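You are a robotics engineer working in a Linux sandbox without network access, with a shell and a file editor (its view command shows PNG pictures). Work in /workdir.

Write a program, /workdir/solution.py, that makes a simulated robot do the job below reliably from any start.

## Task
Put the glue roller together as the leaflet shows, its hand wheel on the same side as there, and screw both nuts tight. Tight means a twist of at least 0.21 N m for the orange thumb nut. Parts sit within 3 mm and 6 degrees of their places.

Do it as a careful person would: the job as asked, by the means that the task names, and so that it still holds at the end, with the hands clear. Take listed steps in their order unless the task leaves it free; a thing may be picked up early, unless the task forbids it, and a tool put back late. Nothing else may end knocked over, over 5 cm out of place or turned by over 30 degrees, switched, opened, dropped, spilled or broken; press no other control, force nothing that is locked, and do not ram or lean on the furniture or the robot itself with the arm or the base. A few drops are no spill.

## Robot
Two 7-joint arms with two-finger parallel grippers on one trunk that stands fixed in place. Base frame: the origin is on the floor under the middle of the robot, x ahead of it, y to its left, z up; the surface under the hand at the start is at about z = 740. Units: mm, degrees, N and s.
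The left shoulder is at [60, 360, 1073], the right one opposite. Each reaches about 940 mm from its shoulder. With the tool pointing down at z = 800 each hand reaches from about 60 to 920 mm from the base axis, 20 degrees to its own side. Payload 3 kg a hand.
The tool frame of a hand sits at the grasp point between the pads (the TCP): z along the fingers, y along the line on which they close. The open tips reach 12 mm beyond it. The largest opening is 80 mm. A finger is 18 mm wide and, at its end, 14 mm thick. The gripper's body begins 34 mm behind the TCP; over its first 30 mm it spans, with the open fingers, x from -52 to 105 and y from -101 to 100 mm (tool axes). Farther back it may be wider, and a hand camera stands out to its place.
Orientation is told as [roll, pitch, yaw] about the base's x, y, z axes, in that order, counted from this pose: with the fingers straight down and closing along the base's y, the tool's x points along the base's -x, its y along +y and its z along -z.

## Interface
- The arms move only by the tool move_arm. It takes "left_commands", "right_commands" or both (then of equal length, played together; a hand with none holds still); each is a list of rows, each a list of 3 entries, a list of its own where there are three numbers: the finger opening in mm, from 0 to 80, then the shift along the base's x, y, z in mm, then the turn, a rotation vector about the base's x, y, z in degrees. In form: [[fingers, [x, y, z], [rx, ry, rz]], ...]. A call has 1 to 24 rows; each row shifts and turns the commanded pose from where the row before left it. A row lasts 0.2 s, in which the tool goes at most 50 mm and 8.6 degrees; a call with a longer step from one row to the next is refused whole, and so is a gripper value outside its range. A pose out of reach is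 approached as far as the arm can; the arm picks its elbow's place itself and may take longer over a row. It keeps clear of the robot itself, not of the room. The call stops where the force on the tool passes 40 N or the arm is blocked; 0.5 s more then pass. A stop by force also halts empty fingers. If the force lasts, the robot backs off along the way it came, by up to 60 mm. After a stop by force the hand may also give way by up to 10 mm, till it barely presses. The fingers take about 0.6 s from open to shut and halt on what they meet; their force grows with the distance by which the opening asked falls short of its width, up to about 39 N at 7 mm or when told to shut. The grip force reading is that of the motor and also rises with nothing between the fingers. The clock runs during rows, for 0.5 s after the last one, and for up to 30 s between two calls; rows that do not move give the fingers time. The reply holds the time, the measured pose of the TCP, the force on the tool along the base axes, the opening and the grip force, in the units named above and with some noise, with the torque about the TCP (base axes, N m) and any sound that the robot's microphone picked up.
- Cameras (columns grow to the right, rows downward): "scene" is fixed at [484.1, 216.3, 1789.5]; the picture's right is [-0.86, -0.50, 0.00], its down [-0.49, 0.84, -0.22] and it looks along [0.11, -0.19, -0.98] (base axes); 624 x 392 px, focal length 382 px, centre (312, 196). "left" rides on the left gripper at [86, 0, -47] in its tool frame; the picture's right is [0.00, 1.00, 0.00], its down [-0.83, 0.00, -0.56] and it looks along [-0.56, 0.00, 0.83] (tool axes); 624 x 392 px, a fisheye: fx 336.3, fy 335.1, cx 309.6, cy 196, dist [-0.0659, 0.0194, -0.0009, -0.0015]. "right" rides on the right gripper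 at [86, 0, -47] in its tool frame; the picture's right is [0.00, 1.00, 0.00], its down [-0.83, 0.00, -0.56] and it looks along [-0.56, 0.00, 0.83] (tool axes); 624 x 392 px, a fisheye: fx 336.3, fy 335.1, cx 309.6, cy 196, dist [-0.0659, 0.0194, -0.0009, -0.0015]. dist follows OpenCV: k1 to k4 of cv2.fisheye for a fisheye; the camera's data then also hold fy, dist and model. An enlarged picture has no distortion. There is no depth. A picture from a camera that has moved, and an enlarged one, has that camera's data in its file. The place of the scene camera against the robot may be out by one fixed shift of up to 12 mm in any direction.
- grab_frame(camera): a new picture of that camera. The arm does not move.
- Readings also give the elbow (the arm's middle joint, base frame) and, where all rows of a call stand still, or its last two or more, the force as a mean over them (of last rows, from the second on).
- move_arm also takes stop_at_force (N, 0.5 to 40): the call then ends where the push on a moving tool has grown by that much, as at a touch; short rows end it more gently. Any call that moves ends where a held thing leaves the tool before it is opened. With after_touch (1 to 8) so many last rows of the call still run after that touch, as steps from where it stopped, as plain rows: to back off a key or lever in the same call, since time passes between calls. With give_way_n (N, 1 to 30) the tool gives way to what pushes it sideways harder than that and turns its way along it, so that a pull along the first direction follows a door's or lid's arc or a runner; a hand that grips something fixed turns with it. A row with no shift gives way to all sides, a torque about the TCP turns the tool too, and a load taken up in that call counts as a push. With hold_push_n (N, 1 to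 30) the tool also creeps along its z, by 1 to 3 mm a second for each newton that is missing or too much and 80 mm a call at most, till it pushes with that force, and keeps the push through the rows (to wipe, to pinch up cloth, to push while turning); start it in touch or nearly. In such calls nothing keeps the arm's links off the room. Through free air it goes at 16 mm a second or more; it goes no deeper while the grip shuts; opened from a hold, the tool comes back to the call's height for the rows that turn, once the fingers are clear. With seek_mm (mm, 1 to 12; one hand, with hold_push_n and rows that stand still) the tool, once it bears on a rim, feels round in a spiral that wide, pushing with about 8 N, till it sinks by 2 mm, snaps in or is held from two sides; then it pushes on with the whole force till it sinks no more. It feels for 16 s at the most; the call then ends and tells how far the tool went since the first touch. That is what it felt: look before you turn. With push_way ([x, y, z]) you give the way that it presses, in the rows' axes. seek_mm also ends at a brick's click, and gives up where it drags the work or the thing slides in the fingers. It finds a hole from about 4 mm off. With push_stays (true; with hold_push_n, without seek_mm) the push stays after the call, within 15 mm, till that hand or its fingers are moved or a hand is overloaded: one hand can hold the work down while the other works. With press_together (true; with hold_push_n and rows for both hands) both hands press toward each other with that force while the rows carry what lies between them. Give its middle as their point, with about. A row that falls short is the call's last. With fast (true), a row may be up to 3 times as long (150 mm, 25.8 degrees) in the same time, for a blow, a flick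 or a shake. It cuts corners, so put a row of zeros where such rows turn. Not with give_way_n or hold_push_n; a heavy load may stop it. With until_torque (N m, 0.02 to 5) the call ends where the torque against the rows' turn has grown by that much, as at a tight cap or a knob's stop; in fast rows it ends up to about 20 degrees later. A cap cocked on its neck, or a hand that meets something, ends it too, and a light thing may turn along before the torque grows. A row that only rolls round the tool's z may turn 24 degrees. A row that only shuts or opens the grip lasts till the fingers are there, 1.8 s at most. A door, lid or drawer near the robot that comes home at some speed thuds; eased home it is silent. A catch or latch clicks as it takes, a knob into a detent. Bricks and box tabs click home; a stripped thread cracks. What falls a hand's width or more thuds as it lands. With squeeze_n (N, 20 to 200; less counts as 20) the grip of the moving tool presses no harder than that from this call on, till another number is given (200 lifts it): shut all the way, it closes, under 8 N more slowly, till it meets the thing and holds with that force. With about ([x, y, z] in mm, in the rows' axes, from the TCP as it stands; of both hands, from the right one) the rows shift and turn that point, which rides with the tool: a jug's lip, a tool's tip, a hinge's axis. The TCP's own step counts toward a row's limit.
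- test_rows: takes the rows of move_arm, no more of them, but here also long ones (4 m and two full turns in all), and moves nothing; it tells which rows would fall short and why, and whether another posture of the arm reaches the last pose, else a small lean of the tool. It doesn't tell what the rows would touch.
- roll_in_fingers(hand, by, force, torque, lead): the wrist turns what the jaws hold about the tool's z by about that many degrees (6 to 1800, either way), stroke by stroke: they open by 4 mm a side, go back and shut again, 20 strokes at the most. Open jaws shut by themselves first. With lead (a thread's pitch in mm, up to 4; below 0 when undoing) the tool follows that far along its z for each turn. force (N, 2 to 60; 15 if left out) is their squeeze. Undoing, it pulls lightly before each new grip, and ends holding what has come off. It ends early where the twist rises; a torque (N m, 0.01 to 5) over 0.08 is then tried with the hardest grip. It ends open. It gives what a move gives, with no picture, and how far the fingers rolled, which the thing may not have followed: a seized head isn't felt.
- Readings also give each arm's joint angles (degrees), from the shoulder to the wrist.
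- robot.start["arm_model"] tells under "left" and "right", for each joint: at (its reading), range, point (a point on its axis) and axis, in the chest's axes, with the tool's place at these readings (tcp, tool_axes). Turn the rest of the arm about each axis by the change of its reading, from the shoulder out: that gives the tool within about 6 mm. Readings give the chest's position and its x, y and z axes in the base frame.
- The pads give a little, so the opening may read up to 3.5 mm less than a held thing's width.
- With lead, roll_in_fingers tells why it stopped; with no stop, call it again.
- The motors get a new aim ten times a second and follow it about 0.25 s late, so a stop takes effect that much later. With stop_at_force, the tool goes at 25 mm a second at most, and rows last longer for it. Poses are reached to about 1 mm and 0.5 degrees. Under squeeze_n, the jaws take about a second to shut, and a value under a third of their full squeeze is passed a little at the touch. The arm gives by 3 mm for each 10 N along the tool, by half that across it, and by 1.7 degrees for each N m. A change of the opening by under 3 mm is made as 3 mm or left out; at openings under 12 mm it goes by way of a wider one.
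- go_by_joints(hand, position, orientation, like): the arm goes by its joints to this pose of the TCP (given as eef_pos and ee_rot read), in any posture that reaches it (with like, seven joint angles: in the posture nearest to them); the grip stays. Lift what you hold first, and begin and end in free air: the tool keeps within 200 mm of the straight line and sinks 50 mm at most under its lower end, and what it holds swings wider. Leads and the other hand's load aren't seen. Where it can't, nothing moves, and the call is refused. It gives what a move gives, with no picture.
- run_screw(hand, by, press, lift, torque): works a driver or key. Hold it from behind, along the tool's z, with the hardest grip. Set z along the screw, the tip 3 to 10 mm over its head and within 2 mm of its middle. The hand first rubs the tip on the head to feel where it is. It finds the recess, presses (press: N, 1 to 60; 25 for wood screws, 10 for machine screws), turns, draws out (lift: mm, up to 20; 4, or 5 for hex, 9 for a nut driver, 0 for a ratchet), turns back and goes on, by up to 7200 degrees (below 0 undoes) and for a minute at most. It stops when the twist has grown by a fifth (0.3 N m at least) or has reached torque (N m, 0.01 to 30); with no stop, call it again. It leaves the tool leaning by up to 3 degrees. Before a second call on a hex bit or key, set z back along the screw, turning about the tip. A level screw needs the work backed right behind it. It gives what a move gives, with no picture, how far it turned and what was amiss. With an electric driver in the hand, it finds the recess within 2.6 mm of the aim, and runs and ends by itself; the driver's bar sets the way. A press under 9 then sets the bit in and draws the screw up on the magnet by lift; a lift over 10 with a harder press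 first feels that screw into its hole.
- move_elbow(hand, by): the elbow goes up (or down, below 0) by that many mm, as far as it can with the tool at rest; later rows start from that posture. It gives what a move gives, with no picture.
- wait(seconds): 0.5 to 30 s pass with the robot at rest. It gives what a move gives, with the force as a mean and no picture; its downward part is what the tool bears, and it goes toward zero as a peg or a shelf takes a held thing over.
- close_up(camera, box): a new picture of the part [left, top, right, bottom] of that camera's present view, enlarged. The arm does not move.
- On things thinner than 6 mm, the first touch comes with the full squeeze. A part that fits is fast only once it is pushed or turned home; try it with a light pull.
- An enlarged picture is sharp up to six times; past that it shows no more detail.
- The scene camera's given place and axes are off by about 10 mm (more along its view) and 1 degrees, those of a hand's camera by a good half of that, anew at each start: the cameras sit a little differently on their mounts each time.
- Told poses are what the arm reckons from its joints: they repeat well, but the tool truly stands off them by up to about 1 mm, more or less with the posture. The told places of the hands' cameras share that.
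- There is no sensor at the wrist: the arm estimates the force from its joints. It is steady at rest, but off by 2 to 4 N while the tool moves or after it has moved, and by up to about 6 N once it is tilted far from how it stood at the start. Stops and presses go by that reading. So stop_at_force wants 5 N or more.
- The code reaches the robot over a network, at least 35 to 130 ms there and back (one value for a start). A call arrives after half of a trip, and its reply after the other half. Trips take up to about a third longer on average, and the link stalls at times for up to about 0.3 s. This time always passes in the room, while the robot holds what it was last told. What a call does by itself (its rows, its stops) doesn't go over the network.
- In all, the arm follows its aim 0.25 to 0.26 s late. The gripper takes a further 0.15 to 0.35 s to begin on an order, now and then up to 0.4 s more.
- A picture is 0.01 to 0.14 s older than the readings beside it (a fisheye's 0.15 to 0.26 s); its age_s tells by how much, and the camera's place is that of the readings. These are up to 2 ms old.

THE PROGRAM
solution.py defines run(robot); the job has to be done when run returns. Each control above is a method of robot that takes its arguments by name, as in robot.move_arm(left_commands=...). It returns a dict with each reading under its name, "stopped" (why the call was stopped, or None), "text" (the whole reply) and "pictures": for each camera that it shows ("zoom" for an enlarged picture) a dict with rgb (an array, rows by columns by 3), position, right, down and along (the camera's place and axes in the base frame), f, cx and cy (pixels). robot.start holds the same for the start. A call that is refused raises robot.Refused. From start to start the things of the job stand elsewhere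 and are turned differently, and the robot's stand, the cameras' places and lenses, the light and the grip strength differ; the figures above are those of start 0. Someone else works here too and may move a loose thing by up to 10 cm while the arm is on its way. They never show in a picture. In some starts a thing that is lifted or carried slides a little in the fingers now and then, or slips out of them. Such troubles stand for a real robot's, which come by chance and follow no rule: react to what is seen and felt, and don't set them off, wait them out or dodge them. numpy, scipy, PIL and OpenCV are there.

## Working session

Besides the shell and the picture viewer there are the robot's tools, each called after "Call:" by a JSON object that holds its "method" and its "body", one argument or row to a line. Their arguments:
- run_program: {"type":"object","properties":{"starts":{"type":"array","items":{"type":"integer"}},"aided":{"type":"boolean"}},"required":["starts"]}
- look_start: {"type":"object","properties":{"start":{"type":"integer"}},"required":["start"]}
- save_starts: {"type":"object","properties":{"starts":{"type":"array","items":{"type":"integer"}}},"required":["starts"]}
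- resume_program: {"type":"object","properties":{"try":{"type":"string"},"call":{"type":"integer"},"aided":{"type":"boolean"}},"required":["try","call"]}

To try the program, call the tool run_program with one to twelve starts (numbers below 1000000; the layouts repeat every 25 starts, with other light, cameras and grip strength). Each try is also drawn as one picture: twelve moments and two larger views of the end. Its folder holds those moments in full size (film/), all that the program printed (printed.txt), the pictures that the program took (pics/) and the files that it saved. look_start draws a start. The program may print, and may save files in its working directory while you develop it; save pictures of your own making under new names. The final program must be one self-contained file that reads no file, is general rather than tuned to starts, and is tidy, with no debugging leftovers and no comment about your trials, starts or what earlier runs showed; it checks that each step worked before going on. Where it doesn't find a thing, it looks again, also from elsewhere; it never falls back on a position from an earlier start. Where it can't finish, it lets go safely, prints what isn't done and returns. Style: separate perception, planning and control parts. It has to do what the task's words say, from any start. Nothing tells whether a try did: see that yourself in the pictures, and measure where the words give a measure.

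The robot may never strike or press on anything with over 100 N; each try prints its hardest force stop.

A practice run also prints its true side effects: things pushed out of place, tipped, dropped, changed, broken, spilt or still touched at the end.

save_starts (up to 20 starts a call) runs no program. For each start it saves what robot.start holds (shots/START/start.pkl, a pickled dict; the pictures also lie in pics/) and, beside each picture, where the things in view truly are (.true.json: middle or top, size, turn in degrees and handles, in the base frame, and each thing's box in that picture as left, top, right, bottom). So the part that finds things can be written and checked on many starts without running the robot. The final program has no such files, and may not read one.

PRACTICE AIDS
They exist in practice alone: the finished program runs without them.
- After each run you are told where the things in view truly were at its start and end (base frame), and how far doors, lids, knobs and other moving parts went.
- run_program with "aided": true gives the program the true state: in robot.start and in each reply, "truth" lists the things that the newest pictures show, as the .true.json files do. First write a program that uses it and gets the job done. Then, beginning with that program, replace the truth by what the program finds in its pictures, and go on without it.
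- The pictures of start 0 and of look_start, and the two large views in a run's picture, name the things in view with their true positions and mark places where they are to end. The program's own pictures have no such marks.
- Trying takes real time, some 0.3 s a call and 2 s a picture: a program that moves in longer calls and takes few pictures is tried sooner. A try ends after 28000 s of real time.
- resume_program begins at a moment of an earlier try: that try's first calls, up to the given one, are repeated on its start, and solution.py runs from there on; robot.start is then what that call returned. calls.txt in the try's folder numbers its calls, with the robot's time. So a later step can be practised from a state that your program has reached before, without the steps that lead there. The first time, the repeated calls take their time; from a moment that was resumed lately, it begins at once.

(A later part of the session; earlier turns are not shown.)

```bash
cd /workdir && cat src/20_perception.py
```

```text
# ======================================================================================
# Perception: colour patches say where to look, fitted edges say what lies there and how
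# ======================================================================================
PICTURE_SIZE = np.array([624, 392])
HOUSING = 35.0
# Each colour is a polygon over log(red / green) and log(green / blue).
COLOURS = {"orange": [(0.40, 0.30), (0.46, 0.62), (0.8, 1.6), (1.6, 1.6), (0.9, 0.42)],
           "gold": [(0.08, 0.60), (0.42, 0.64), (0.8, 1.6), (0.8, 3), (0.0, 3)],
           "blue": [(-0.08, -0.22), (-0.22, -0.1), (-1.2, -0.3), (-1.2, -1.5), (-0.08, -1.5)],
           "green": [(-0.22, 0.27), (-0.2, 1.2), (-1.5, 1.2), (-1.2, 0.36)],
           "red": [(0.27, -0.2), (0.30, 0.13), (0.6, 0.30), (1.4, 0.5), (1.4, -0.2)],
           "grey": [(-0.12, -0.25), (-0.07, 0.02), (0.0, 0.16), (0.06, 0.17), (0.10, 0.08), (0.08, -0.25)]}
ON_TABLE = np.array([20, 20, 0.4, 0.12, 0.12, 10])
LOOSE = np.array([10, 10, 10, 20, 20, 20])
NEARLY = np.array([3, 3, 3, 3, 3, 3])
GOOD_SCORE, SURE_SCORE = 0.45, 0.63
PICTURE_SLACK = np.array([0.4, 0.4, 0.4, 0.05, 0.05, 0.05])


def certainty(spread):
    """Inverse variances for spreads in mm and degrees."""
    return np.diag(np.r_[spread[:3], np.radians(spread[3:])] ** -2.0)


def as_step(transform):
    return np.r_[transform[:3, 3], np.radians(rotation_vector(transform))]


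def told_pose(shot):
    axes = np.array([shot["right"], shot["down"], shot["along"]]).T
    return pose(shot["position"], Rotation.from_matrix(axes).as_matrix())


class Camera:
    """A hand camera: its lens, its told place on the hand, and the correction found for that."""

    def __init__(self, shot, tool):
        self.focal = np.array([shot["f"], shot.get("fy", shot["f"])])
        self.middle = np.array([shot["cx"], shot["cy"]])
        self.distortion = shot.get("dist")
        self.correction = np.eye(4)
        self.certainty = certainty(np.array([5, 5, 8, 0.7, 0.7, 0.7]))
        self.mount, self.readings = inverse(tool) @ told_pose(shot), 1

    def note(self, shot, tool):
        self.readings += 1
        self.mount = blend(self.mount, inverse(tool) @ told_pose(shot), 1 / self.readings)

    def pixels(self, points):
        """Where points, given in the camera's frame, fall in its whole picture."""
        off_axis = np.arctan2(np.linalg.norm(points[..., :2], axis=-1), points[..., 2])[..., None]
        if self.distortion is None:
            spread = np.tan(np.minimum(off_axis, 1.4))
        else:
            powers = np.minimum(off_axis, 1.3) ** (2 * np.arange(1, 5))
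            spread = off_axis * (1 + powers @ np.asarray(self.distortion)[:, None])
        return self.middle + self.focal * spread * unit(points[..., :2])


class Picture:
    """An enlarged picture, free of distortion, with the hand as it stood in it."""

    def __init__(self, shot, camera, hand):
        self.rgb, self.focal, self.middle = shot["rgb"], shot["f"], np.array([shot["cx"], shot["cy"]])
        self.told, self.camera, self.hand = told_pose(shot), camera, hand
        self.tool = self.told @ inverse(camera.mount)
        self._gradients = {}

    @property
    def pose(self):
        return self.told @ self.camera.correction

    @property
    def eye(self):
        return self.pose[:3, 3]

    def project(self, points):
        seen = apply(inverse(self.pose), points)
        return self.focal * seen[..., :2] / np.maximum(seen[..., 2:], 1) + self.middle

    def rays(self, pixels):
        flat = (np.asarray(pixels, float) - self.middle) / self.focal
        return np.concatenate([flat, np.ones_like(flat[..., :1])], -1) @ self.pose[:3, :3].T

    def on_level(self, pixels, height):
        rays = self.rays(pixels)
        return self.eye + rays * (height - self.eye[2]) / np.minimum(rays[..., 2:], -0.05)

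    def shows(self, points, blockers=()):
        """Whether the points lie in the picture and clear of the hand and the blockers."""
        pixels = self.project(points)
        clear = ((pixels > 3) & (pixels < np.array(self.rgb.shape[1::-1]) - 4)).all(1)
        for solids, place in [(self.hand, self.tool)] + [(thing.solids, thing.pose) for thing in blockers]:
            back, index = inverse(place), np.flatnonzero(clear)
            if len(index):
                eye, local = apply(back, self.eye), apply(back, points[index])
                beyond_housing = HOUSING * (solids is self.hand) * unit(local.mean(0) - eye)
                clear[index] = ~solids.hides(local, eye + beyond_housing)
        return clear

    def gradients(self, level):
        if level not in self._gradients:
            image = 100 * np.log(self.rgb.astype(np.float32) + 30)
            for _ in range(level):
                image = cv2.pyrDown(image)
            image = cv2.GaussianBlur(image, (0, 0), 0.6 if level else 1.0)
            self._gradients[level] = [cv2.Sobel(image, -1, *way, scale=1 / 8) for way in ((1, 0), (0, 1))]
        return self._gradients[level]

    def match(self, pixels, normals, reach):
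        """For each pixel: how far along its normal the likeliest edge lies, and how good that is."""
        level = int(np.clip(np.ceil(np.log2(reach / 3.5)), 0, 3))
        scale = 2 ** level
        steps = np.arange(-int(2.5 * reach / scale) - 2, int(2.5 * reach / scale) + 3)
        probes = (pixels[:, None] / scale + steps[:, None] * normals[:, None]).astype(np.float32)
        dx, dy = (cv2.remap(image, probes, None, cv2.INTER_LINEAR) for image in self.gradients(level))
        nx, ny = normals.astype(np.float32).T[..., None, None]
        across, along = (np.sqrt(np.einsum("ijk,ijk->ij", part, part))
                         for part in (dx * nx + dy * ny, dy * nx - dx * ny))
        inner = across[:, 1:-1]
        strength = np.maximum(inner - 1.5 * along[:, 1:-1], 0)
        strength *= (inner >= across[:, :-2]) & (inner > across[:, 2:])
        quality = strength ** 2 / (strength ** 2 + 9) * (0.72 + 0.1 * np.log1p(strength))
        quality *= np.exp(-0.5 * (steps[1:-1] * scale / reach) ** 2)
        rows, best = np.arange(len(pixels)), quality.argmax(1)
        before, peak, after = (across[rows, best + k] for k in range(3))
        between = np.clip(0.5 * (after - before) / np.maximum(2 * peak - before - after, 1e-6), -0.5, 0.5)
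        return (steps[best + 1] + between) * scale, quality[rows, best]

    @cached_property
    def edges(self):
        """Both ends of a short stroke through each edge pixel."""
        dx, dy = self.gradients(1)
        rows, columns = np.nonzero(cv2.Canny((16 * dx).astype(np.int16), (16 * dy).astype(np.int16),
                                             28, 52, L2gradient=True))
        dx, dy = dx[rows, columns], dy[rows, columns]
        strongest = np.arange(len(rows)), (dx ** 2 + dy ** 2).argmax(1)
        pixels = 2.0 * np.c_[columns, rows]
        return pixels, pixels + unit(np.c_[-dy[strongest], dx[strongest]])

    @cached_property
    def colours(self):
        """A mask for each colour."""
        image = np.log(cv2.GaussianBlur(self.rgb.astype(np.float32), (0, 0), 1.3) + 8)
        cells = np.clip((image[..., :2] - image[..., 1:] + 2) * 100, 0, 499).astype(int)
        return {name: cv2.fillPoly(np.zeros((500, 500), np.uint8), [np.int32((np.array(corners) + 2) * 100)],
                                   1)[cells[..., 1], cells[..., 0]] for name, corners in COLOURS.items()}

    def tint(self, points, colour):
        """1 where the picture has that colour at a point, else 0."""
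        pixels = self.project(points).astype(np.float32).reshape(-1, points.shape[-2], 2)
        return cv2.remap(self.colours[colour], pixels, None, cv2.INTER_NEAREST).reshape(points.shape[:-1])


@dataclass(eq=False)
class Patch:
    """A stretch of one colour: where it lies and how many square mm it covers."""
    colour: str
    centre: np.ndarray
    area: float
    radius: float
    pictures: list = field(default_factory=list)


def colour_patches(picture, colours, known=(), height=TABLE_TOP + 18):
    """Patches of these colours that neither the hand nor a known thing accounts for."""
    free = np.ones(picture.rgb.shape[:2], np.uint8)
    for solids, place in [(picture.hand, picture.tool)] + [(thing.solids, thing.pose) for thing in known]:
        for body in solids.bodies:
            corners = apply(place, body)
            is_floor = np.ptp(body[:, 0]) > 150 and np.ptp(body[:, 2]) < 12
            if not is_floor and apply(inverse(picture.pose), corners)[:, 2].min() > 15:
                outline = cv2.convexHull(picture.project(corners).astype(np.int32))
                cv2.fillConvexPoly(free, outline, 0)
    free = cv2.erode(free, np.ones((9, 9), np.uint8))
    patches = []
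    for colour in colours:
        mask = cv2.morphologyEx(picture.colours[colour] * free, cv2.MORPH_OPEN, np.ones((4, 4), np.uint8))
        mask = cv2.morphologyEx(mask, cv2.MORPH_CLOSE, np.ones((9, 9), np.uint8))
        count, labels, boxes, middles = cv2.connectedComponentsWithStats(mask)
        for label in range(1, count):
            centre = picture.on_level(middles[label], height)
            scale = apply(inverse(picture.pose), centre)[2] / picture.focal
            area = boxes[label, cv2.CC_STAT_AREA] * scale ** 2
            if area > 120:
                pixels = np.argwhere(labels == label)[::5, ::-1]
                radius = np.linalg.norm(pixels - middles[label], axis=1).max() * scale
                patches.append(Patch(colour, centre, area, radius))
    return patches


@dataclass(eq=False)
class Match:
    """A fitted pose: how well its edges agree, their length and share in view, and how much had the colour."""
    pose: np.ndarray
    score: float
    length: float
    seen: float
    tint: float

    @property
    def evidence(self):
        return (self.score - 0.3) * self.length


def edge_pulls(picture, points, tangents, reach):
    """For edge points in the camera's frame: the way to each one's edge, its distance, weight and quality."""
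    depth = np.maximum(points[:, 2:], 10)
    flat = points[:, :2] / depth
    normals = unit(tangents[:, :2] - flat * tangents[:, 2:])[:, ::-1] * (-1, 1)
    scale = picture.focal / depth[:, 0]
    reach = max(1.5, reach * np.median(scale))
    offsets, quality = picture.match(picture.focal * flat + picture.middle, normals, reach)
    weights = quality / (1 + (1.5 * offsets / reach) ** 2) / (0.3 ** 2 + scale ** -2)
    return np.c_[normals, -(normals * flat).sum(1)], offsets / scale, weights, quality


def fit(kind, start, pictures, spread, reach, blockers=(), calibrate=False):
    """Move a shape from `start` till its edges lie on those of the pictures.

    spread tells how far it may be off (mm and degrees, in its own axes), reach how far edges are sought.
    With calibrate, the camera's place on the hand is corrected as well. From a single picture,
    the pose is the one that this picture shows, whatever the error of the camera's told place."""
    shape, camera = kind.shape, pictures[0].camera
    state = np.zeros((2 + len(pictures), 6))
    priors = [certainty(spread), camera.certainty if calibrate else 1e12 * np.eye(6)]
    for picture in pictures:
        doubt = np.linalg.inv(certainty(PICTURE_SLACK)) + (not calibrate) * np.linalg.inv(picture.camera.certainty)
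        priors.append(np.linalg.inv(doubt))
    reaches = np.repeat(np.geomspace(reach, 0.2, 2 + int(2 * np.log(reach / 0.2))), 2)
    place, views = start, []
    for round_number, reach in enumerate(reaches):
        if round_number in (0, len(reaches) // 2):
            views = [_showing(shape, place, picture, blockers) for picture in pictures]
        normal, target = block_diag(*priors), -block_diag(*priors) @ state.ravel()
        scores = np.zeros(2)
        for k, (picture, (index, points, exactness, _)) in enumerate(zip(pictures, views)):
            if len(index) < 10:
                continue
            view = inverse(picture.pose @ nudge(state[1]) @ nudge(state[2 + k])) @ place
            seen = apply(view, points)
            ways, misses, weights, quality = edge_pulls(picture, seen, shape.tangents[index] @ view[:3, :3].T, reach)
            own = ways @ view[:3, :3]
            rates = np.zeros((len(index), len(state), 6))
            rates[:, 0] = np.c_[own, np.cross(points, own)]
            rates[:, 1] = rates[:, 2 + k] = -np.c_[ways, np.cross(seen, ways)]
            rates = rates.reshape(len(index), -1)
            weights = weights * exactness * shape.weights[index]
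            normal += rates.T @ (rates * weights[:, None])
            target += rates.T @ (weights * misses)
            scores += quality @ shape.weights[index], shape.weights[index].sum()
        steps = np.linalg.solve(normal, target).reshape(-1, 6)
        place = place @ nudge(steps[0])
        state += steps
        state[0] = as_step(inverse(start) @ place)
    if len(pictures) == 1:
        place = pictures[0].pose @ inverse(pictures[0].pose @ nudge(state[2])) @ place
    match = Match(place, scores[0] / max(scores[1], 1), scores[1], np.mean([view[3] for view in views]),
                  tint_share(kind, place, pictures, blockers))
    if calibrate and match.score > GOOD_SCORE:
        camera.correction = camera.correction @ nudge(state[1])
        camera.certainty = np.linalg.inv(np.linalg.inv(normal)[6:12, 6:12])
    return match


def best_fit(kind, starts, picture, spread, blockers, reaches=(0.8, 3.0)):
    """The best of the fits from several starts, each with a narrow and a wide search for edges."""
    matches = [fit(kind, start, [picture], spread, reach, blockers) for start in starts for reach in reaches]
    longest = max(match.length for match in matches)
    return max(matches, key=lambda match: match.score * min(match.length / max(longest, 1) + 0.3, 1))


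def _showing(shape, place, picture, blockers):
    eye = apply(inverse(place), picture.eye)
    facing = shape.facing(eye)
    index = facing[picture.shows(apply(place, shape.points[facing]), blockers)]
    return (index, *shape.seen_at(index, eye), shape.weights[index].sum() / max(shape.weights[facing].sum(), 1))


def tint_share(kind, place, pictures, blockers=()):
    if not kind.colour:
        return 1.0
    points = apply(place, kind.shape.inner)
    tints = np.concatenate([picture.tint(points, kind.colour)[picture.shows(points, blockers)]
                            for picture in pictures])
    return float(tints.mean()) if len(tints) else 0.0


@lru_cache(maxsize=None)
def ways_to_lie(kind):
    """Poses that cover all the ways in which a thing may lie, its lowest point at height 0."""
    shape = kind.shape
    if kind.stands:
        yaws = range(-134, -45, 4) if kind is LEAFLET else range(0, 360 // len(kind.twins), 6)
        return np.array([turn(EZ, yaw) @ shift(*-shape.centre[:2]) for yaw in yaws])
    if kind.rolls:
        leans, yaw_step = [turn(EY, angle) for angle in range(-24, 25, 6)], 6
    else:
        large = shape.radius > 45
        ups = np.vstack([np.eye(3), -np.eye(3), sphere_points(160 if large else 120)])
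        twins = np.array(kind.twins)[:, :3, :3]
        ups = [up for up in ups if (twins @ up @ (0.1, 0.2, 1)).max() < up @ (0.1, 0.2, 1) + 0.03]
        leans, yaw_step = [align(up, EZ) for up in ups], 10 if large else 15
    poses = np.array([turn(EZ, yaw) @ lean @ pose(-shape.centre) for lean in leans for yaw in range(0, 360, yaw_step)])
    poses[:, 2, 3] -= (poses[:, 2, :3] @ shape.solids.corners.T + poses[:, 2, 3:]).min(1)
    return poses


def _outlines(shape, poses, picture):
    """Points and tangents, in the shape's frame, of the edges that each pose shows."""
    sights = picture.eye - poses[:, :3, :3] @ shape.centre - poses[:, :3, 3]
    index = np.array([shape.outline(sight @ place[:3, :3]) for sight, place in zip(sights, poses)])
    return shape.points[index], shape.tangents[index]


def _placed(poses, points):
    return points @ poses[:, :3, :3].transpose(0, 2, 1) + poses[:, None, :3, 3]


def scan(kind, poses, pictures, cell, half):
    """Slide each pose over a grid on the table; give the best place and its merit for each."""
    shape, width, bins = kind.shape, 2 * half + 1, 8
    height = min(np.mean(poses[:, 2, :3] @ shape.centre + poses[:, 2, 3]), TABLE_TOP + 70)
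    merits = np.zeros((len(poses), width, width), np.float32)
    for picture in pictures:
        eye = picture.eye

        def cast(points):
            share = (height - eye[2]) / np.minimum(points[..., 2:] - eye[2], -60)
            return (eye + (points - eye) * share)[..., :2] / cell

        points, tangents = _outlines(shape, poses, picture)
        spots, inner = cast(_placed(poses, points)), cast(_placed(poses, shape.inner))
        ways = cast(_placed(poses, points + tangents)) - spots
        everywhere = np.concatenate([spots, inner], 1).reshape(-1, 2)
        corner = np.floor(everywhere.min(0)) - half
        size = (np.ceil(everywhere.max(0)) + half + 1 - corner).astype(int)

        here, ahead = (picture.on_level(pixels, height)[:, :2] / cell for pixels in picture.edges)
        slopes = np.arctan2(*(ahead - here).T) * bins / np.pi
        here = np.round(2 * (here - corner)).astype(int)
        inside = ((here >= 0) & (here < 2 * size)).all(1)
        maps = np.zeros((bins + 1, *size), np.float32)
        for k in range(bins):
            far = np.ones(2 * size, np.uint8)
            far[tuple(here[inside & (np.abs(wrap(slopes - k, bins)) < 0.95)].T)] = 0
            maps[k] = np.exp(-cv2.distanceTransform(far, cv2.DIST_L2, 3)[::2, ::2].clip(0, 20) ** 2 / 7)
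        maps[:bins] += 0.5 - 0.5 * maps[:bins].mean(0)
        if kind.colour:
            grid = (np.moveaxis(np.indices(size), 0, -1) + corner) * cell
            maps[bins] = picture.tint(np.dstack([grid, np.full(size, height)]), kind.colour)
        windows = sliding_window_view((maps * 160).astype(np.uint8), (width, width), axis=(1, 2))

        channels = np.round(np.arctan2(ways[..., 0], ways[..., 1]) * bins / np.pi).astype(int) % bins
        channels = np.c_[channels, np.full(inner.shape[:2], bins)]
        cells = np.round(np.concatenate([spots, inner], 1) - corner).astype(int) - half
        for first in range(0, len(poses), 200):
            part = slice(first, first + 200)
            merits[part] += windows[channels[part], cells[part, :, 0], cells[part, :, 1]].sum(1, dtype=np.uint16)
    merits = merits.reshape(len(poses), -1)
    moved = poses.copy()
    moved[:, :2, 3] += (np.c_[np.divmod(merits.argmax(1), width)] - half) * cell
    return moved, merits.max(1)


def settle(kind, poses, pictures, reach):
    """Pull many poses onto the pictures' edges at once; give the better ones, best first."""
    shape = kind.shape
    damping = certainty(ON_TABLE / 4 if kind.stands else LOOSE / 8) + 1e9 * np.diag([0, 0, 0, kind.rolls, 0, 0])
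    if kind.stands:
        damping += 1e9 * np.diag([0, 0, 1, 1, 1, 0])
    for share in (1.3, 0.9, 0.6, 0.4):
        outlines = [_outlines(shape, poses, picture) for picture in pictures]
        for _ in range(3):
            normal, target, merits = np.tile(damping, (len(poses), 1, 1)), 0, 0
            for picture, (points, tangents) in zip(pictures, outlines):
                views = inverse(picture.pose) @ poses
                ways, misses, weights, quality = (part.reshape(*points.shape[:2], -1) for part in edge_pulls(
                    picture, _placed(views, points).reshape(-1, 3),
                    (tangents @ views[:, :3, :3].transpose(0, 2, 1)).reshape(-1, 3), reach * share))
                own = ways @ views[:, :3, :3]
                rates = np.concatenate([own, np.cross(points, own)], -1)
                weighted = (rates * weights).transpose(0, 2, 1)
                normal, target = normal + weighted @ rates, target + weighted @ misses
                merits = merits + quality.mean((1, 2))
            poses = poses @ nudge(np.linalg.solve(normal, target)[..., 0])
        sunken = (poses[:, 2, :3] @ shape.solids.corners.T + poses[:, 2, 3:]).min(1) < TABLE_TOP - 6
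        poses = poses[np.argsort(sunken - merits)[:max(12, len(poses) * 2 // 3)]]
    return poses


def same_pose(kind, a, b, distance, angle):
    """Whether two poses of a thing agree, its symmetry allowed for."""
    if np.linalg.norm(apply(a, kind.shape.centre) - apply(b, kind.shape.centre)) > distance:
        return False
    if kind.rolls:
        return min(angle_between(a[:3, 0], (b @ twin)[:3, 0]) for twin in kind.twins) < angle
    if kind is NUT:
        return angle_between(a[:3, 2], b[:3, 2]) < angle
    return min(difference(a, b @ twin)[1] for twin in kind.twins) < angle


def slid_over(kind, place, seat, eye):
    """One picture tells a small part's distance only roughly: slide it along the sight toward the seat's plumb line."""
    centre, doubt = apply(place, kind.shape.centre), 70 / kind.shape.radius
    sight, off = unit(centre - eye), centre - apply(seat, kind.shape.centre)
    return pose(sight * np.clip(-off[:2] @ sight[:2] / (sight[:2] @ sight[:2] + 0.03), -doubt, doubt)) @ place


def sits_at(kind, place, seat):
    """Whether a part is at its seat, with no corner riding high on something."""
    corners = kind.shape.solids.corners
    return same_pose(kind, place, seat, 2.7, 6) and (apply(place, corners) - apply(seat, corners))[:, 2].max() < 2.6


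def upright(kind, place):
    """Of the poses that look the same, the one whose z points up the most."""
    if kind.rolls:
        return place @ turn(EX, np.degrees(np.arctan2(-place[2, 1], place[2, 2])))
    return max((place @ twin for twin in kind.twins), key=lambda option: round(option[2, 2], 3))


def search(kind, seeds, pictures, span, levels=(0.0,), blockers=(), possible=lambda place: True):
    """The possible pose of a thing that suits the pictures best, within `span` of one of the seeds."""
    cell = 6.0 if kind.stands else 3.0 if kind.shape.radius > 45 else 2.0
    starts = np.concatenate([shift(*seed[:2], TABLE_TOP + level) @ ways_to_lie(kind)
                             for seed in seeds for level in levels])
    poses, merits = scan(kind, starts, pictures, cell, int(span / cell))
    finalists = []
    for place in settle(kind, poses[np.argsort(-merits)[:90]], pictures, cell):
        if len(finalists) < 4 and not any(same_pose(kind, place, other, cell, 8) for other in finalists):
            finalists.append(place)
    matches = [fit(kind, place, pictures, ON_TABLE if kind.stands else LOOSE, cell / 2, blockers)
               for place in finalists]
    best = max(matches, key=lambda match: match.evidence * (1 + possible(match.pose)))
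    best.pose = upright(kind, best.pose)
    return best


def on_table(place):
    return shift(*place[:2, 3], TABLE_TOP) @ turn(EZ, heading(place))


def calibrate(pictures, sightings, blockers):
    """Correct a camera's place on its hand from pictures of the frame, and the pose that each one shows."""
    camera, start = pictures[0].camera, on_table(sightings[0])
    marks = np.array([(x, y, z) for x in SIDES for y, z in ((0, POST_TOP), (-80, 0), (50, 0))])
    seen = [apply(inverse(picture.pose) @ place, marks) for picture, place in zip(pictures, sightings)]
    stiffness = np.linalg.cholesky(camera.certainty).T

    def frame_at(values):
        return start @ shift(*values[6:8]) @ turn(EZ, values[8])

    def misses(values):
        gaps = [apply(picture.pose @ nudge(values[:6]), points) - apply(frame_at(values), marks)
                for picture, points in zip(pictures, seen)]
        return np.r_[np.ravel(gaps), stiffness @ values[:6]]

    values = least_squares(misses, np.zeros(9), loss="soft_l1", x_scale=[1] * 3 + [0.005] * 3 + [1] * 3).x
    before = camera.correction
    camera.correction = before @ nudge(values[:6])
    match = fit(FRAME, frame_at(values), pictures, ON_TABLE, 1.5, blockers, calibrate=True)
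    if match.score <= GOOD_SCORE:
        camera.correction = before
    return match
```

```bash
cd /workdir && cat src/30_planning.py src/32_grasps.py
```

```text
# ======================================================================================
# Planning: reach, free room, routes and viewpoints
# ======================================================================================
DOWN = turn(EY, 180)
CEILING = TABLE_TOP + 155
TRAVEL_ROOM = 12.0


@dataclass(eq=False)
class Postures:
    """For each tool pose: its cost (inf if out of reach), the wrist's turn, and balls round the forearm."""
    cost: np.ndarray
    twist: np.ndarray
    bearing: np.ndarray
    balls: np.ndarray


class Kinematics:
    """An arm with its elbow up, measured from the robot's model of it."""

    def __init__(self, model, chest):
        points, axes = apply(chest, model["point"]), np.array(model["axis"]) @ chest[:3, :3].T
        tool = chest @ pose(model["tcp"], np.array(model["tool_axes"]).T)
        self.shoulder, elbow, wrist = points[0], points[3], points[4]
        self.upper, self.fore = np.linalg.norm(elbow - self.shoulder), np.linalg.norm(wrist - elbow)
        self.droop = np.arccos(abs(unit(wrist - elbow) @ axes[4]))
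        x, y, z = -apply(inverse(tool), wrist)
        self.back, self.aside = z, np.hypot(x, y)
        turns = np.sign(axes[6] @ tool[:3, 2]) * (np.array(model["range"][6]) - model["at"][6])
        self.mid_twist, self.free_twist = turns.mean() - np.degrees(np.arctan2(y, x)), np.ptp(turns) / 2 - 14

    def postures(self, tools):
        tools = np.asarray(tools)
        along = tools[..., :3, 2]
        hub = tools[..., :3, 3] - self.back * along
        forearm = unit(unit(hub - self.shoulder) - 0.6 * EZ)
        for _ in range(6):
            outward = unit(forearm - (forearm * along).sum(-1, keepdims=True) * along)
            line = hub - self.aside * outward - self.shoulder
            length = np.linalg.norm(line, axis=-1, keepdims=True)
            inner = (self.fore ** 2 + length ** 2 - self.upper ** 2) / (2 * self.fore * length)
            slope = np.arcsin(line[..., 2:] / length) - np.arccos(np.clip(inner, -1, 1)) - self.droop
            forearm = unit(line * (1, 1, 0)) * np.cos(slope) + EZ * np.sin(slope)
        sideways = np.cross(along, outward)
        twist = np.degrees(np.arctan2((tools[..., :3, 0] * sideways).sum(-1), (tools[..., :3, 0] * outward).sum(-1)))
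        twist = wrap(twist - self.mid_twist)
        stretch = length[..., 0] / (self.upper + self.fore)
        bend = np.degrees(np.arccos(np.clip((forearm * along).sum(-1), -1, 1)))
        forward = (outward * line).sum(-1) > 0
        cost = (np.maximum(stretch - 0.94, 0) / 0.04) ** 2 + (np.maximum(35 - bend, 0) / 15) ** 2 + (
            np.maximum(np.abs(twist) - self.free_twist + 25, 0) / 25) ** 2
        able = (stretch < 0.99) & (stretch > 0.33) & (bend > 14) & forward & (np.abs(twist) < self.free_twist)
        wrist = self.shoulder + line
        balls = [wrist - back * forearm + side * sideways for back in (0, 90, 180) for side in (-75, 0, 75)]
        return Postures(np.where(able, cost, np.inf), twist + self.mid_twist,
                        np.degrees(np.arctan2(line[..., 1], line[..., 0])), np.stack(balls, -2))

    def split(self, tools):
        """Each pose's lean from the vertical, as a rotation vector, and its turn as the wrist is wound."""
        tools, postures = np.asarray(tools), self.postures(tools)
        axes = np.cross(-EZ, tools[:, :3, 2])
        leans = unit(axes) * np.arctan2(np.linalg.norm(axes, axis=1), -tools[:, 2, 2])[:, None]
        across = Rotation.from_rotvec(-leans).apply(tools[:, :3, 0])
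        wound = postures.bearing - postures.twist
        return np.degrees(leans), wound + wrap(np.degrees(np.arctan2(across[:, 1], across[:, 0])) - wound) - 180

    def sweep(self, start, goal):
        """Poses on the straight way, turning the way round that the wrist's range allows."""
        leans, spins = self.split([start, goal])
        count = int(max(np.linalg.norm(goal[:3, 3] - start[:3, 3]) / 25,
                        np.hypot(spins[1] - spins[0], np.linalg.norm(leans[1] - leans[0])) / 7.5)) + 1
        shares = np.arange(1, count + 1) / count
        return [pose(start[:3, 3] + share * (goal[:3, 3] - start[:3, 3]))
                @ turn(leans[0] + share * (leans[1] - leans[0]))
                @ turn(EZ, spins[0] + share * (spins[1] - spins[0])) @ DOWN for share in shares]


class Obstacles:
    """The table and some of the things on it."""
    BALL_RADIUS = 58.0

    def __init__(self, things):
        self.things = list(things)
        self.clouds = [apply(thing.pose, thing.solids.cloud) for thing in self.things]
        self.boxes = np.array([(cloud.min(0), cloud.max(0)) for cloud in self.clouds]).reshape(-1, 2, 3)

    def _near(self, points, enough):
        gaps = np.maximum(self.boxes[:, 0] - points.max(0), points.min(0) - self.boxes[:, 1]).max(1)
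        return [(self.things[k], self.clouds[k]) for k in np.flatnonzero(gaps < enough + 5)]

    def room(self, solids, place, enough):
        """Free distance round these solids, counted up to `enough`."""
        points, back = apply(place, solids.cloud), inverse(place)
        least = min(enough, points[:, 2].min() - TABLE_TOP)
        for thing, cloud in self._near(points, enough):
            reach = least + thing.kind.berth
            if least > -3:
                least = min(solids.clearance(apply(back, cloud), reach),
                            thing.solids.clearance(apply(inverse(thing.pose), points), reach)) - thing.kind.berth
        return least

    def bear(self, kind, place):
        """Whether a thing at that pose would rest on something, neither floating nor sunk in."""
        return abs(self.room(kind.shape.solids, place, 5)) < 3

    def rested(self, kind, place):
        """A fitted pose put right: level if it nearly is, and just touching what it lies on."""
        axis = np.abs(place[2, :3]).argmax()
        up = place[:3, axis] * np.sign(place[2, axis])
        if angle_between(up, EZ) < 2.5 and not kind.rolls:
            centre = apply(place, kind.shape.centre)
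            place = pose(centre) @ align(up, EZ) @ pose(-centre) @ place
        return shift(z=-np.clip(self.room(kind.shape.solids, place, 5), -2, 2)) @ place

    def way_room(self, kinematics, tools, bodies, enough):
        """Least room along these tool poses for the bodies (solids, pose in the tool); -inf if out of reach."""
        postures = kinematics.postures(tools)
        if not np.isfinite(postures.cost).all() or np.abs(np.diff(postures.twist)).max(initial=0) > 60:
            return -np.inf
        balls, reach = postures.balls.reshape(-1, 3), enough + self.BALL_RADIUS
        least = min([reach, balls[:, 2].min() - TABLE_TOP - BOARD_THICKNESS] + [
            thing.solids.clearance(apply(inverse(thing.pose), balls), reach)
            for thing, _ in self._near(balls, reach)]) - self.BALL_RADIUS
        for tool, (solids, place) in itertools.product(tools, bodies):
            if least > 0:
                least = self.room(solids, tool @ place, least)
        return least

    def hide(self, points, eye):
        """Which of the points some thing hides from the eye."""
        hidden = np.zeros(len(points), bool)
        for thing, _ in self._near(np.vstack([points, eye]), 0):
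            back = inverse(thing.pose)
            hidden |= thing.solids.hides(apply(back, points), apply(back, eye))
        return hidden


def lowest(tool, bodies):
    return min(apply(tool @ place, solids.corners)[:, 2].min() for solids, place in bodies)


def raised(tool, bodies):
    """The pose straight above this one from which the bodies pass over everything but the leaflet."""
    return shift(z=max(0.0, CEILING - lowest(tool, bodies))) @ tool


def line(start, goal, spacing):
    count = int(max(difference(start, goal)) / spacing) + 1
    return [blend(start, goal, k / count) for k in range(count + 1)]


def plan_route(arm, obstacles, goal):
    """Poses that lead up, across and to the place above the goal from which the tool sinks to it."""
    bodies, kinematics = arm.bodies(), arm.kinematics
    first, last = raised(arm.aim, bodies), raised(goal, bodies)
    wanted = min([TRAVEL_ROOM] + [obstacles.way_room(kinematics, [end], bodies, TRAVEL_ROOM) - 1
                                  for end in (first, last)])

    def drawn_back(tool, by):
        return pose(by * unit((kinematics.shoulder - tool[:3, 3]) * (1, 1, 0)) + by / 4 * EZ) @ tool

    for by in (0, 40, 90, 160, 240):
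        corners = [first, drawn_back(first, by), drawn_back(last, by), last] if by else [first, last]
        way = [raised(tool, bodies) for a, b in zip(corners, corners[1:]) for tool in kinematics.sweep(a, b)]
        if obstacles.way_room(kinematics, way, bodies, TRAVEL_ROOM) >= max(wanted, 2):
            return [first] + way
    return None


def in_sight(arm, tool, point, radius, obstacles):
    """Whether the hand's camera, with the tool at this pose, sees round the point."""
    view = tool @ arm.camera.mount @ arm.camera.correction
    points = point + radius * np.array([(0, 0, 0), EX, -EX, EY, -EY])
    pixels = arm.camera.pixels(apply(inverse(view), points))
    back = inverse(tool)
    eye = apply(back, view[:3, 3])
    local = apply(back, points)
    return bool(((pixels > 8) & (pixels < PICTURE_SIZE - 8)).all()
                and not arm.hand.hides(local, eye + HOUSING * unit(local[0] - eye)).any()
                and not obstacles.hide(points, view[:3, 3]).any())


def hidden_share(thing, obstacles, eye):
    shape = thing.kind.shape
    index = shape.outline(apply(inverse(thing.pose), eye) - shape.centre)
    return obstacles.hide(apply(thing.pose, shape.points[index]), eye).mean()


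def sameness(point, earlier, eye):
    """How much a look at the point from this eye would repeat the earlier ones."""
    return sum(np.exp(-(angle_between(point - eye, point - other) / 35) ** 2) for other in earlier)


def plan_view(arm, obstacles, blockers, point, radius, distance, drawback):
    """A pose from which the camera sees the point; drawback tells what speaks against a place of the eye."""
    mount = arm.camera.mount @ arm.camera.correction
    outward = unit((point - arm.kinematics.shoulder) * (1, 1, 0))
    tools, costs = [], []
    for lean, yaw, aim in itertools.product((0, 14, 28, -14), range(0, 360, 20), (4, 16)):
        tool = turn(np.cross(outward, EZ), lean) @ turn(EZ, yaw) @ DOWN
        sight = (tool @ mount @ turn(EX, aim))[:3, 2]
        cost = 6 * drawback(point - distance * sight) + ((angle_between(sight, -EZ) - 30) / 16) ** 2 + abs(lean) / 40
        for stretch in (1.0, 1.25):
            tools.append(pose(point - stretch * distance * sight - (tool @ mount)[:3, 3]) @ tool)
            costs.append(cost + 3 * (stretch - 1))
    tools = np.array(tools)
    spins = arm.kinematics.split(np.concatenate([tools, arm.aim[None]]))[1]
    costs = (np.array(costs) + arm.kinematics.postures(tools).cost + np.abs(spins[:-1] - spins[-1]) / 250
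             + np.linalg.norm(tools[:, :3, 3] - arm.aim[:3, 3], axis=1) / 500)
    for k in np.argsort(costs)[:np.isfinite(costs).sum()]:
        tool = tools[k]
        if (lowest(tool, arm.bodies()) > CEILING - 1 and in_sight(arm, tool, point, radius, blockers)
                and obstacles.way_room(arm.kinematics, [tool], arm.bodies(), 25) >= 20
                and plan_route(arm, obstacles, tool)):
            return tool
    return None


# ======================================================================================
# Planning: a grasp that suits both the place where a part lies and the place where it goes
# ======================================================================================
PAD = np.array([(x, 0, z) for x in np.arange(-8.5, 9) for z in np.arange(-4.5, FINGER_TIP)])
HOVER = 40.0
LEAST_ROOM, AMPLE_ROOM = 1.2, 5.0
NEAR_EDGE = 545.0


@dataclass(eq=False)
class Grasp:
    """The tool's pose in the part's frame, the part's width there, and a cost for how unsure the hold is."""
    tool: np.ndarray
    width: float
    cost: float = 0.0

    def squared(self):
        """The same grasp with the pads flat on the part's faces, as they are once they press."""
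        across, point = self.tool[:3, 1], self.tool[:3, 3]
        return Grasp(pose(point) @ align(across, np.round(across)) @ pose(-point) @ self.tool, self.width)


@dataclass(eq=False)
class Site:
    """The poses that a part has or may get, their costs, and what the hand has to allow for there."""
    poses: np.ndarray
    obstacles: Obstacles
    spares: tuple
    costs: np.ndarray = 0.0
    falls: tuple = (0.0,)
    most_lean: float = 65.0


@dataclass(eq=False)
class Stance:
    """How the hand takes a part or lets it go: the part's resting pose, and the fingers' opening."""
    cost: float
    tool: np.ndarray
    rest: np.ndarray
    opening: float
    fall: float


@dataclass(eq=False)
class Transfer:
    cost: float
    arm: "Arm"
    grasp: Grasp
    take: Stance
    leave: Stance


@lru_cache(maxsize=None)
def grasps_of(kind):
    flips = (1,) if any(np.allclose(twin, HALF_TURN[1]) for twin in kind.twins) else (1, -1)
    grasps = []
    for grip in kind.grips:
        boxes = np.array(grip.boxes, float)
        low, high = boxes[:, 0].min(0), boxes[:, 1].max(0)
        width = (high - low) @ grip.axis
        hand = hand_solids(width + 4, width + 4)
        for angle, offset, bite, flip in itertools.product(grip.angles, grip.offsets, grip.bites, flips):
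            along, across = apply(turn(grip.axis, angle), -EZ), flip * grip.axis
            through = (low + high) / 2 + offset * np.cross(grip.axis, along)
            slanted = np.abs(along) > 1e-6
            entry = ((np.where(along > 0, low, high) - through)[slanted] / along[slanted]).max()
            tool = pose(through + (entry + bite - FINGER_TIP) * along,
                        np.array([np.cross(across, along), across, along]).T)
            pad = apply(tool, PAD)
            within = (pad[:, None] >= boxes[:, 0]) & (pad[:, None] <= boxes[:, 1]) | (grip.axis > 0)
            contact = pad[within.all(2).any(1)]
            if len(contact) >= 30 and hand.clearance(apply(inverse(tool), kind.shape.solids.cloud), 2) > 1:
                lever = np.cross(contact.mean(0) - kind.balance * EX, EZ) @ grip.axis
                grasps.append(Grasp(tool, width, 150 / len(contact) + (kind.weight * lever / 60) ** 2
                                    + abs(offset) / 40))
    return grasps


def backed_off(tool, by):
    """The pose that far back, on the steepest line that runs along the pads."""
    across = tool[:3, 1]
    return pose(by * unit(EZ - across[2] * across)) @ tool


def rough_costs(arm, site, grasps):
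    """For each grasp and each of a site's poses: what the arm's posture and the hand's lean cost."""
    tools = site.poses[None] @ np.array([grasp.tool for grasp in grasps])[:, None]
    leans = np.degrees(np.arccos(np.clip(-tools[..., 2, 2], -1, 1)))
    costs, able = np.full(leans.shape, np.inf), leans < site.most_lean
    heights = tools[able][:, 2] @ np.insert(hand_solids(0, 0).corners, 3, 1, axis=1).T
    able[able] = heights.min(1, initial=np.inf) > TABLE_TOP
    costs[able] = arm.kinematics.postures(tools[able]).cost + (leans[able] / 30) ** 2
    return costs + site.costs


def best_stance(arm, site, grasp, rough, bound=np.inf):
    """The cheapest way, under the bound, for the hand to come to or leave a site with this grasp."""
    def hand(spare):
        return hand_solids(round(grasp.width), round(min(grasp.width + spare, FULL_OPENING)))

    extras = sorted((fall / 12 + 8 / spare, fall, spare) for fall in site.falls for spare in site.spares)
    best = None
    for k in np.argsort(rough)[:14]:
        lowest_tool = site.poses[k] @ grasp.tool
        if rough[k] + extras[0][0] >= bound or site.obstacles.room(
                hand(min(site.spares)), shift(z=max(site.falls)) @ lowest_tool, 2) < LEAST_ROOM:
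            continue
        for extra, fall, spare in extras:
            if rough[k] + extra < bound:
                tool, bodies = shift(z=fall) @ lowest_tool, [(hand(spare), np.eye(4))]
                way = [tool, backed_off(tool, 12), backed_off(tool, HOVER), raised(backed_off(tool, HOVER), bodies)]
                room = site.obstacles.way_room(arm.kinematics, way, bodies, AMPLE_ROOM)
                cost = rough[k] + extra + 4 / room - 4 / AMPLE_ROOM if room >= LEAST_ROOM else np.inf
                if cost < bound:
                    best, bound = Stance(cost, tool, site.poses[k], min(grasp.width + spare, FULL_OPENING), fall), cost
    return best


def plan_leaving(arm, grasp, target):
    return best_stance(arm, target, grasp, rough_costs(arm, target, [grasp])[0])


def plan_transfer(arms, kind, source, target):
    """The best arm and grasp to take a part from one site to another, or None."""
    grasps, options = grasps_of(kind), []
    for arm in arms:
        here, there = rough_costs(arm, source, grasps), rough_costs(arm, target, grasps)
        options += [(grasp.cost + a.min() + b.min(), arm, grasp, a, b) for grasp, a, b in zip(grasps, here, there)]
    best, bound = None, np.inf
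    for floor, arm, grasp, here, there in sorted(options, key=lambda option: option[0]):
        if floor + 1 >= bound:
            break
        take = best_stance(arm, source, grasp, here, bound - grasp.cost - there.min())
        leave = take and best_stance(arm, target, grasp, there, bound - grasp.cost - take.cost)
        if leave:
            best = Transfer(grasp.cost + take.cost + leave.cost, arm, grasp, take, leave)
            bound = 0.95 * best.cost
    return best


def lying_site(thing, others):
    return Site(thing.pose @ np.array(thing.kind.twins), Obstacles(others), (18, 12, 7))


def seat_site(step, frame, others):
    return Site(frame.pose @ step.seat @ np.array(step.kind.twins), Obstacles(others), (10, 6),
                falls=tuple(np.unique(np.linspace(0, step.fall, 7))), most_lean=4.0 if step.kind is NUT else 50.0)


class Relief:
    """The table from above: how high things stand on it."""
    CELL, LOW, HIGH = 2.0, np.array([400.0, -700.0]), np.array([1200.0, 700.0])

    def __init__(self, things):
        self.heights = np.zeros(((self.HIGH - self.LOW) / self.CELL).astype(int), np.float32)
        bodies = [apply(thing.pose, body) for thing in things for body in thing.solids.bodies]
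        for body in sorted(bodies, key=lambda body: body[:, 2].max()):
            outline = cv2.convexHull(np.stack(self.cells(body)[::-1], -1))
            cv2.fillConvexPoly(self.heights, outline, float(body[:, 2].max() - TABLE_TOP))
        self.heights[:int((NEAR_EDGE - self.LOW[0]) / self.CELL)] = -1

    def keep_between(self, things):
        """Trust the table's top only between these things, which stand on it."""
        corners = np.vstack([apply(thing.pose, thing.solids.corners) for thing in things])
        between = cv2.fillConvexPoly(np.zeros(self.heights.shape, np.uint8),
                                     cv2.convexHull(np.stack(self.cells(corners)[::-1], -1)), 1)
        self.heights[between == 0] = -1

    def cells(self, points):
        index = np.clip(np.round((points[..., :2] - self.LOW) / self.CELL), 0, np.array(self.heights.shape) - 1)
        return tuple(np.moveaxis(index.astype(np.int32), -1, 0))

    def margins(self, free):
        """For each cell, the distance to the nearest one that is not free."""
        return self.CELL * cv2.distanceTransform(free.astype(np.uint8), cv2.DIST_L2, 5)


def resting_sites(thing, others, shoulder):
    """Free, level spots within reach of that shoulder for a part: upright, else tipped so little
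    that it rights itself, else lying on a side."""
    shape, relief = thing.kind.shape, Relief(others)
    relief.keep_between([other for other in others if other.kind.stands])
    spots = np.array(grid((NEAR_EDGE, -500), (860, 500), 12))
    cells, levels, costs = relief.cells(spots), np.zeros(len(spots)), np.full(len(spots), np.inf)
    for level in (0, BOARD_THICKNESS):
        spare = relief.margins(np.abs(relief.heights - level) < 0.5)[cells] - 0.8 * shape.radius
        levels[spare > 0], costs[spare > 0] = level, 8 / spare[spare > 0]
    for height, wanted in ((12, 45), (60, 110)):
        costs += 3 * np.maximum(1 - (relief.margins(relief.heights < height)[cells] - shape.radius) / wanted, 0)
    costs += np.maximum(np.linalg.norm(spots - shoulder[:2], axis=1) - 720, 0) / 12
    chosen = []
    for k in np.argsort(costs)[:np.isfinite(costs).sum()]:
        if len(chosen) < 6 and all(np.linalg.norm(spots[k] - spots[other]) > 55 for other in chosen):
            chosen.append(k)
    size = shape.solids.high - shape.solids.low
    tips = 0.5 * np.degrees(np.arctan2(size[:2], size[2])).clip(0, 55)
    rocking = [turn(axis, side * tip) for axis, tip in zip((EY, EX), tips) for side in (-1, 1)]
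    sides = [align(up, EZ) for up in (EX, -EX, EY, -EY) if np.abs(up) @ size < 60]
    for turns in [[np.eye(4)]] + [rocking, sides] * (not thing.kind.rolls):
        ways = list(itertools.product(chosen, turns, range(0, 360, 30)))
        if ways:
            poses = np.array([shift(*spots[k]) @ turn(EZ, yaw) @ tilt @ pose(-shape.centre) for k, tilt, yaw in ways])
            index = [way[0] for way in ways]
            poses[:, 2, 3] = TABLE_TOP + levels[index] - (poses[:, 2, :3] @ shape.solids.corners.T).min(1)
            yield Site(poses, Obstacles(others), (10, 6), costs[index], (0.0, 3.0))
```

```bash
cd /workdir && cat src/34_drag.py src/40_control.py
```

```text
# ======================================================================================
# Planning: sliding the frame to where both hands can work on it from straight above
# ======================================================================================
EASY_REACH, FULL_REACH = 750.0, 815.0
FRAME_PIVOT, FRAME_GYRATION = np.array([0.0, -15.0]), 100.0
FRAME_RIM = np.array([point for a, b in itertools.pairwise(2 * rectangle(-100, 100, -88, 52))
                      for point in np.linspace(a, b, 20, endpoint=False)][:80])
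STUDS = np.array([(x, y) for x in SIDES for y in (-POST_Y, POST_Y)])
PULL_STEP, PULL_STEPS = 10.0, 20


def flat(place):
    return np.array([place[0, 3], place[1, 3], heading(place)])


def unflat(state):
    return shift(*state[:2], TABLE_TOP) @ turn(EZ, state[2])


def spots_of(states, points):
    """Where points of the frame lie for each of its states (x, y, heading)."""
    turned = np.exp(1j * np.radians(states[..., 2:])) * (points[:, 0] + 1j * points[:, 1])
    return states[..., None, :2] + np.stack([turned.real, turned.imag], -1)


def pulled(states, handle, moves):
    """The frame's states after a point of it has made short moves; it swings round that point as friction wants."""
    at, pivot = np.moveaxis(spots_of(states, np.array([handle, FRAME_PIVOT])), -2, 0)
    lever = at - pivot
    swing = (lever[..., 0] * moves[..., 1] - lever[..., 1] * moves[..., 0]) / (
        FRAME_GYRATION ** 2 + (lever ** 2).sum(-1))
    after = states + np.degrees(swing)[..., None] * EZ
    after[..., :2] += at + moves - spots_of(after, handle[None])[..., 0, :]
    return after


class Dragging:
    """Looks for a few straight pulls that bring the frame within easy reach without touching anything."""

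    def __init__(self, frame, others, fine_arm, heavy_arm):
        self.frame, self.arms = frame, (fine_arm, heavy_arm)
        self.others = [thing for thing in others if not thing.step]
        self.all_others = others
        self.relief = Relief(self.others)
        self.margins = self.relief.margins(self.relief.heights == 0)
        self.loose = np.array([thing.centre[:2] for thing in self.others if thing.kind.grips]).reshape(-1, 2)

    def shortfall(self, states):
        """By how much the studs or the middle lie beyond easy reach."""
        spans = [np.linalg.norm(spots_of(states, points) - arm.kinematics.shoulder[:2], axis=-1).max(-1)
                 for arm, points in zip(self.arms, (STUDS, np.zeros((1, 2))))]
        return np.maximum(np.array(spans) - EASY_REACH, 0).sum(0)

    def awkwardness(self, states):
        gaps = np.linalg.norm(spots_of(states, STUDS)[..., None, :] - self.loose, axis=-1).min(-2)
        return self.shortfall(states) + (np.maximum(135 - gaps, 0) ** 2).sum(-1) / 150

    def margin(self, states):
        return self.margins[self.relief.cells(spots_of(states, FRAME_RIM))].min(-1)

    def pulls(self, states, handle):
        """The states along pulls in every direction from each state, and whether each can be reached."""
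        moves = np.array(circle((0, 0), PULL_STEP, 24))
        now, wanted = np.repeat(states[:, None], len(moves), 1), np.minimum(self.margin(states), 10)[:, None]
        tracks, able = [now], [np.ones(now.shape[:2], bool)]
        for count in range(PULL_STEPS):
            now = pulled(now, handle, moves)
            tracks.append(now)
            able.append(able[-1] & (self.margin(now) >= np.minimum(wanted + 0.4 * count, 10 + 0.4 * count)))
        tracks = np.stack(tracks, 2)
        at = spots_of(tracks, handle[None])[..., 0, :]
        reached = [np.logical_and.accumulate(np.linalg.norm(at - arm.kinematics.shoulder[:2], axis=-1) < FULL_REACH, 2)
                   for arm in self.arms]
        return tracks, np.stack(able, 2) & np.any(reached, 0)

    def first_pulls(self):
        """Pulls (handle, states on the way) that begin the best series of pulls, best first."""
        states, costs, firsts, results = flat(self.frame.pose)[None], np.zeros(1), [None], []
        present = self.awkwardness(states)[0]
        for _ in range(4):
            options = []
            for handle in np.array([(x, 0.0) for x in SIDES]):
                tracks, able = self.pulls(states, handle)
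                spent = costs[:, None, None] + 4 + 0.15 * np.arange(PULL_STEPS + 1) + np.zeros(able.shape)
                totals = spent + self.awkwardness(tracks)
                options += [(totals[k], spent[k], tracks[k], firsts[k[0]] or (handle, tracks[k[:2]][:k[2] + 1]))
                            for k in map(tuple, np.argwhere(able)) if k[2] > 1 and k[2] % 2 == 0]
            kept = {}
            for option in sorted(options, key=lambda option: option[0]):
                if len(kept) < 150:
                    kept.setdefault(tuple(np.round(option[2] / (20, 20, 10))), option)
            if not kept:
                break
            totals, costs, states, firsts = zip(*kept.values())
            costs, states = np.array(costs), np.array(states)
            results += [(total, first) for total, first in zip(totals, firsts) if total < present - 6]
        return list({id(first): first for _, first in sorted(results, key=lambda result: result[0])}.values())

    def plan(self):
        """The arm, its grasp and stance, and the frame's poses for the next pull; None if no pull helps."""
        site = lying_site(self.frame, self.all_others)
        for handle, states in self.first_pulls()[:40]:
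            poses, options = [unflat(state) for state in states], []
            grasps = [grasp for grasp in grasps_of(FRAME) if grasp.tool[0, 3] * handle[0] > 0]
            for arm in self.arms:
                for grasp, rough in zip(grasps, rough_costs(arm, site, grasps)):
                    stance = best_stance(arm, site, grasp, rough)
                    way = [place @ grasp.tool for place in poses]
                    if stance and Obstacles(self.others).way_room(
                            arm.kinematics, way[::2], [(hand_solids(FULL_OPENING, FULL_OPENING), np.eye(4))], 9) > 8:
                        strain = arm.kinematics.postures(way).cost.max()
                        options.append((grasp.cost + stance.cost + strain, arm, grasp, stance))
            if options:
                return (*min(options, key=lambda option: option[0])[1:], poses)
        return None


# ======================================================================================
# Control: one arm's moves, grip and pictures
# ======================================================================================
class Setback(Exception):
    """A step did not work out; it may be tried again after a new look."""


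class Arm:
    """Keeps the pose that the arm was last told (aim), what it reads, and what it holds."""

    def __init__(self, robot, side):
        self.robot, self.side = robot, side
        start = robot.start
        chest = pose(start["chest position"], np.array(start["chest axes"]).T)
        self.kinematics = Kinematics(start["arm_model"][side], chest)
        self.read(start)
        self.aim, self.opening = self.tool, min(self.gap, FULL_OPENING)
        self.camera = Camera(start["pictures"][side], self.tool)
        self.load, self.grasp = None, None

    def read(self, reply):
        def value(name):
            return np.array(reply[f"{self.side}_{name}"], float)

        rotation = Rotation.from_euler("xyz", value("ee_rot"), degrees=True).as_matrix()
        self.tool = pose(value("eef_pos"), rotation) @ DOWN
        self.gap, self.force, self.moment = float(value("finger_gap")), value("contact_force"), value("moment")
        self.stopped, self.report, self.steady = reply["stopped"], reply["text"], False

    @property
    def hand(self):
        return hand_solids(round(self.gap), round(self.gap))

    def bodies(self):
        return [(self.hand, np.eye(4))] + ([(self.load.solids, inverse(self.grasp.tool))] if self.load else [])

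    def _send(self, rows, **options):
        """Play rows; False if the arm stopped or fell short."""
        try:
            self.read(self.robot.move_arm(**{f"{self.side}_commands": rows}, **options))
        except self.robot.Refused as refusal:
            raise Setback(f"a move was refused: {refusal}") from refusal
        return not self.stopped and "out of reach" not in self.report

    def follow(self, way, step=45.0, **options):
        """Go through these poses in rows of at most `step` mm; False if the arm did not get there."""
        rows = []
        for goal in way:
            start = self.aim
            distance, angle = difference(start, goal)
            count = int(max(distance / step, angle / 8.3)) + 1
            for share in np.arange(1, count + 1) / count:
                between = blend(start, goal, share)
                move = (between[:3, 3] - self.aim[:3, 3]).round(1)
                spin = rotation_vector(between @ inverse(self.aim))
                rows.append([self.opening, move.tolist(), spin.tolist()])
                self.aim = pose(self.aim[:3, 3] + move, between[:3, :3])
        for first in range(0, len(rows), 24):
            if not self._send(rows[first:first + 24], **options):
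                self.aim = self.tool
                return False
        return True

    def feel_to(self, goal, step=5.0, force=12.0):
        """Go there slowly; False at a touch. The force is only estimated, so a stop counts if it comes twice."""
        return any(self.follow([goal], step, stop_at_force=force) for _ in range(2))

    def set_fingers(self, opening):
        self.opening = float(np.clip(opening, 0, FULL_OPENING))
        self._send([[self.opening, [0, 0, 0], [0, 0, 0]]])

    def holds(self):
        return self.load is not None and -4.5 < self.gap - self.grasp.width < 3

    def screw(self, **options):
        try:
            self.read(self.robot.roll_in_fingers(hand=self.side, **options))
        except self.robot.Refused as refusal:
            raise Setback(f"turning was refused: {refusal}") from refusal
        self.aim, self.opening = self.tool, min(self.gap, FULL_OPENING)

    def settle(self):
        if not self.steady:
            self.read(self.robot.wait(seconds=0.5))
            self.steady = True

    def photograph(self, point, radius):
        """An enlarged picture of what lies within the radius round a point."""
        self.settle()
        view = self.tool @ self.camera.mount @ self.camera.correction
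        seen = apply(inverse(view), point)
        middle = np.clip(self.camera.pixels(seen), 30, PICTURE_SIZE - 30)
        half = max(50.0, self.camera.focal[0] * np.arctan(radius / np.linalg.norm(seen)))
        box = np.r_[np.maximum(middle - half, 0), np.minimum(middle + half, PICTURE_SIZE)]
        shot = self.robot.close_up(camera=self.side, box=box.astype(int).tolist())["pictures"]["zoom"]
        self.camera.note(shot, self.tool)
        return Picture(shot, self.camera, self.hand)
```

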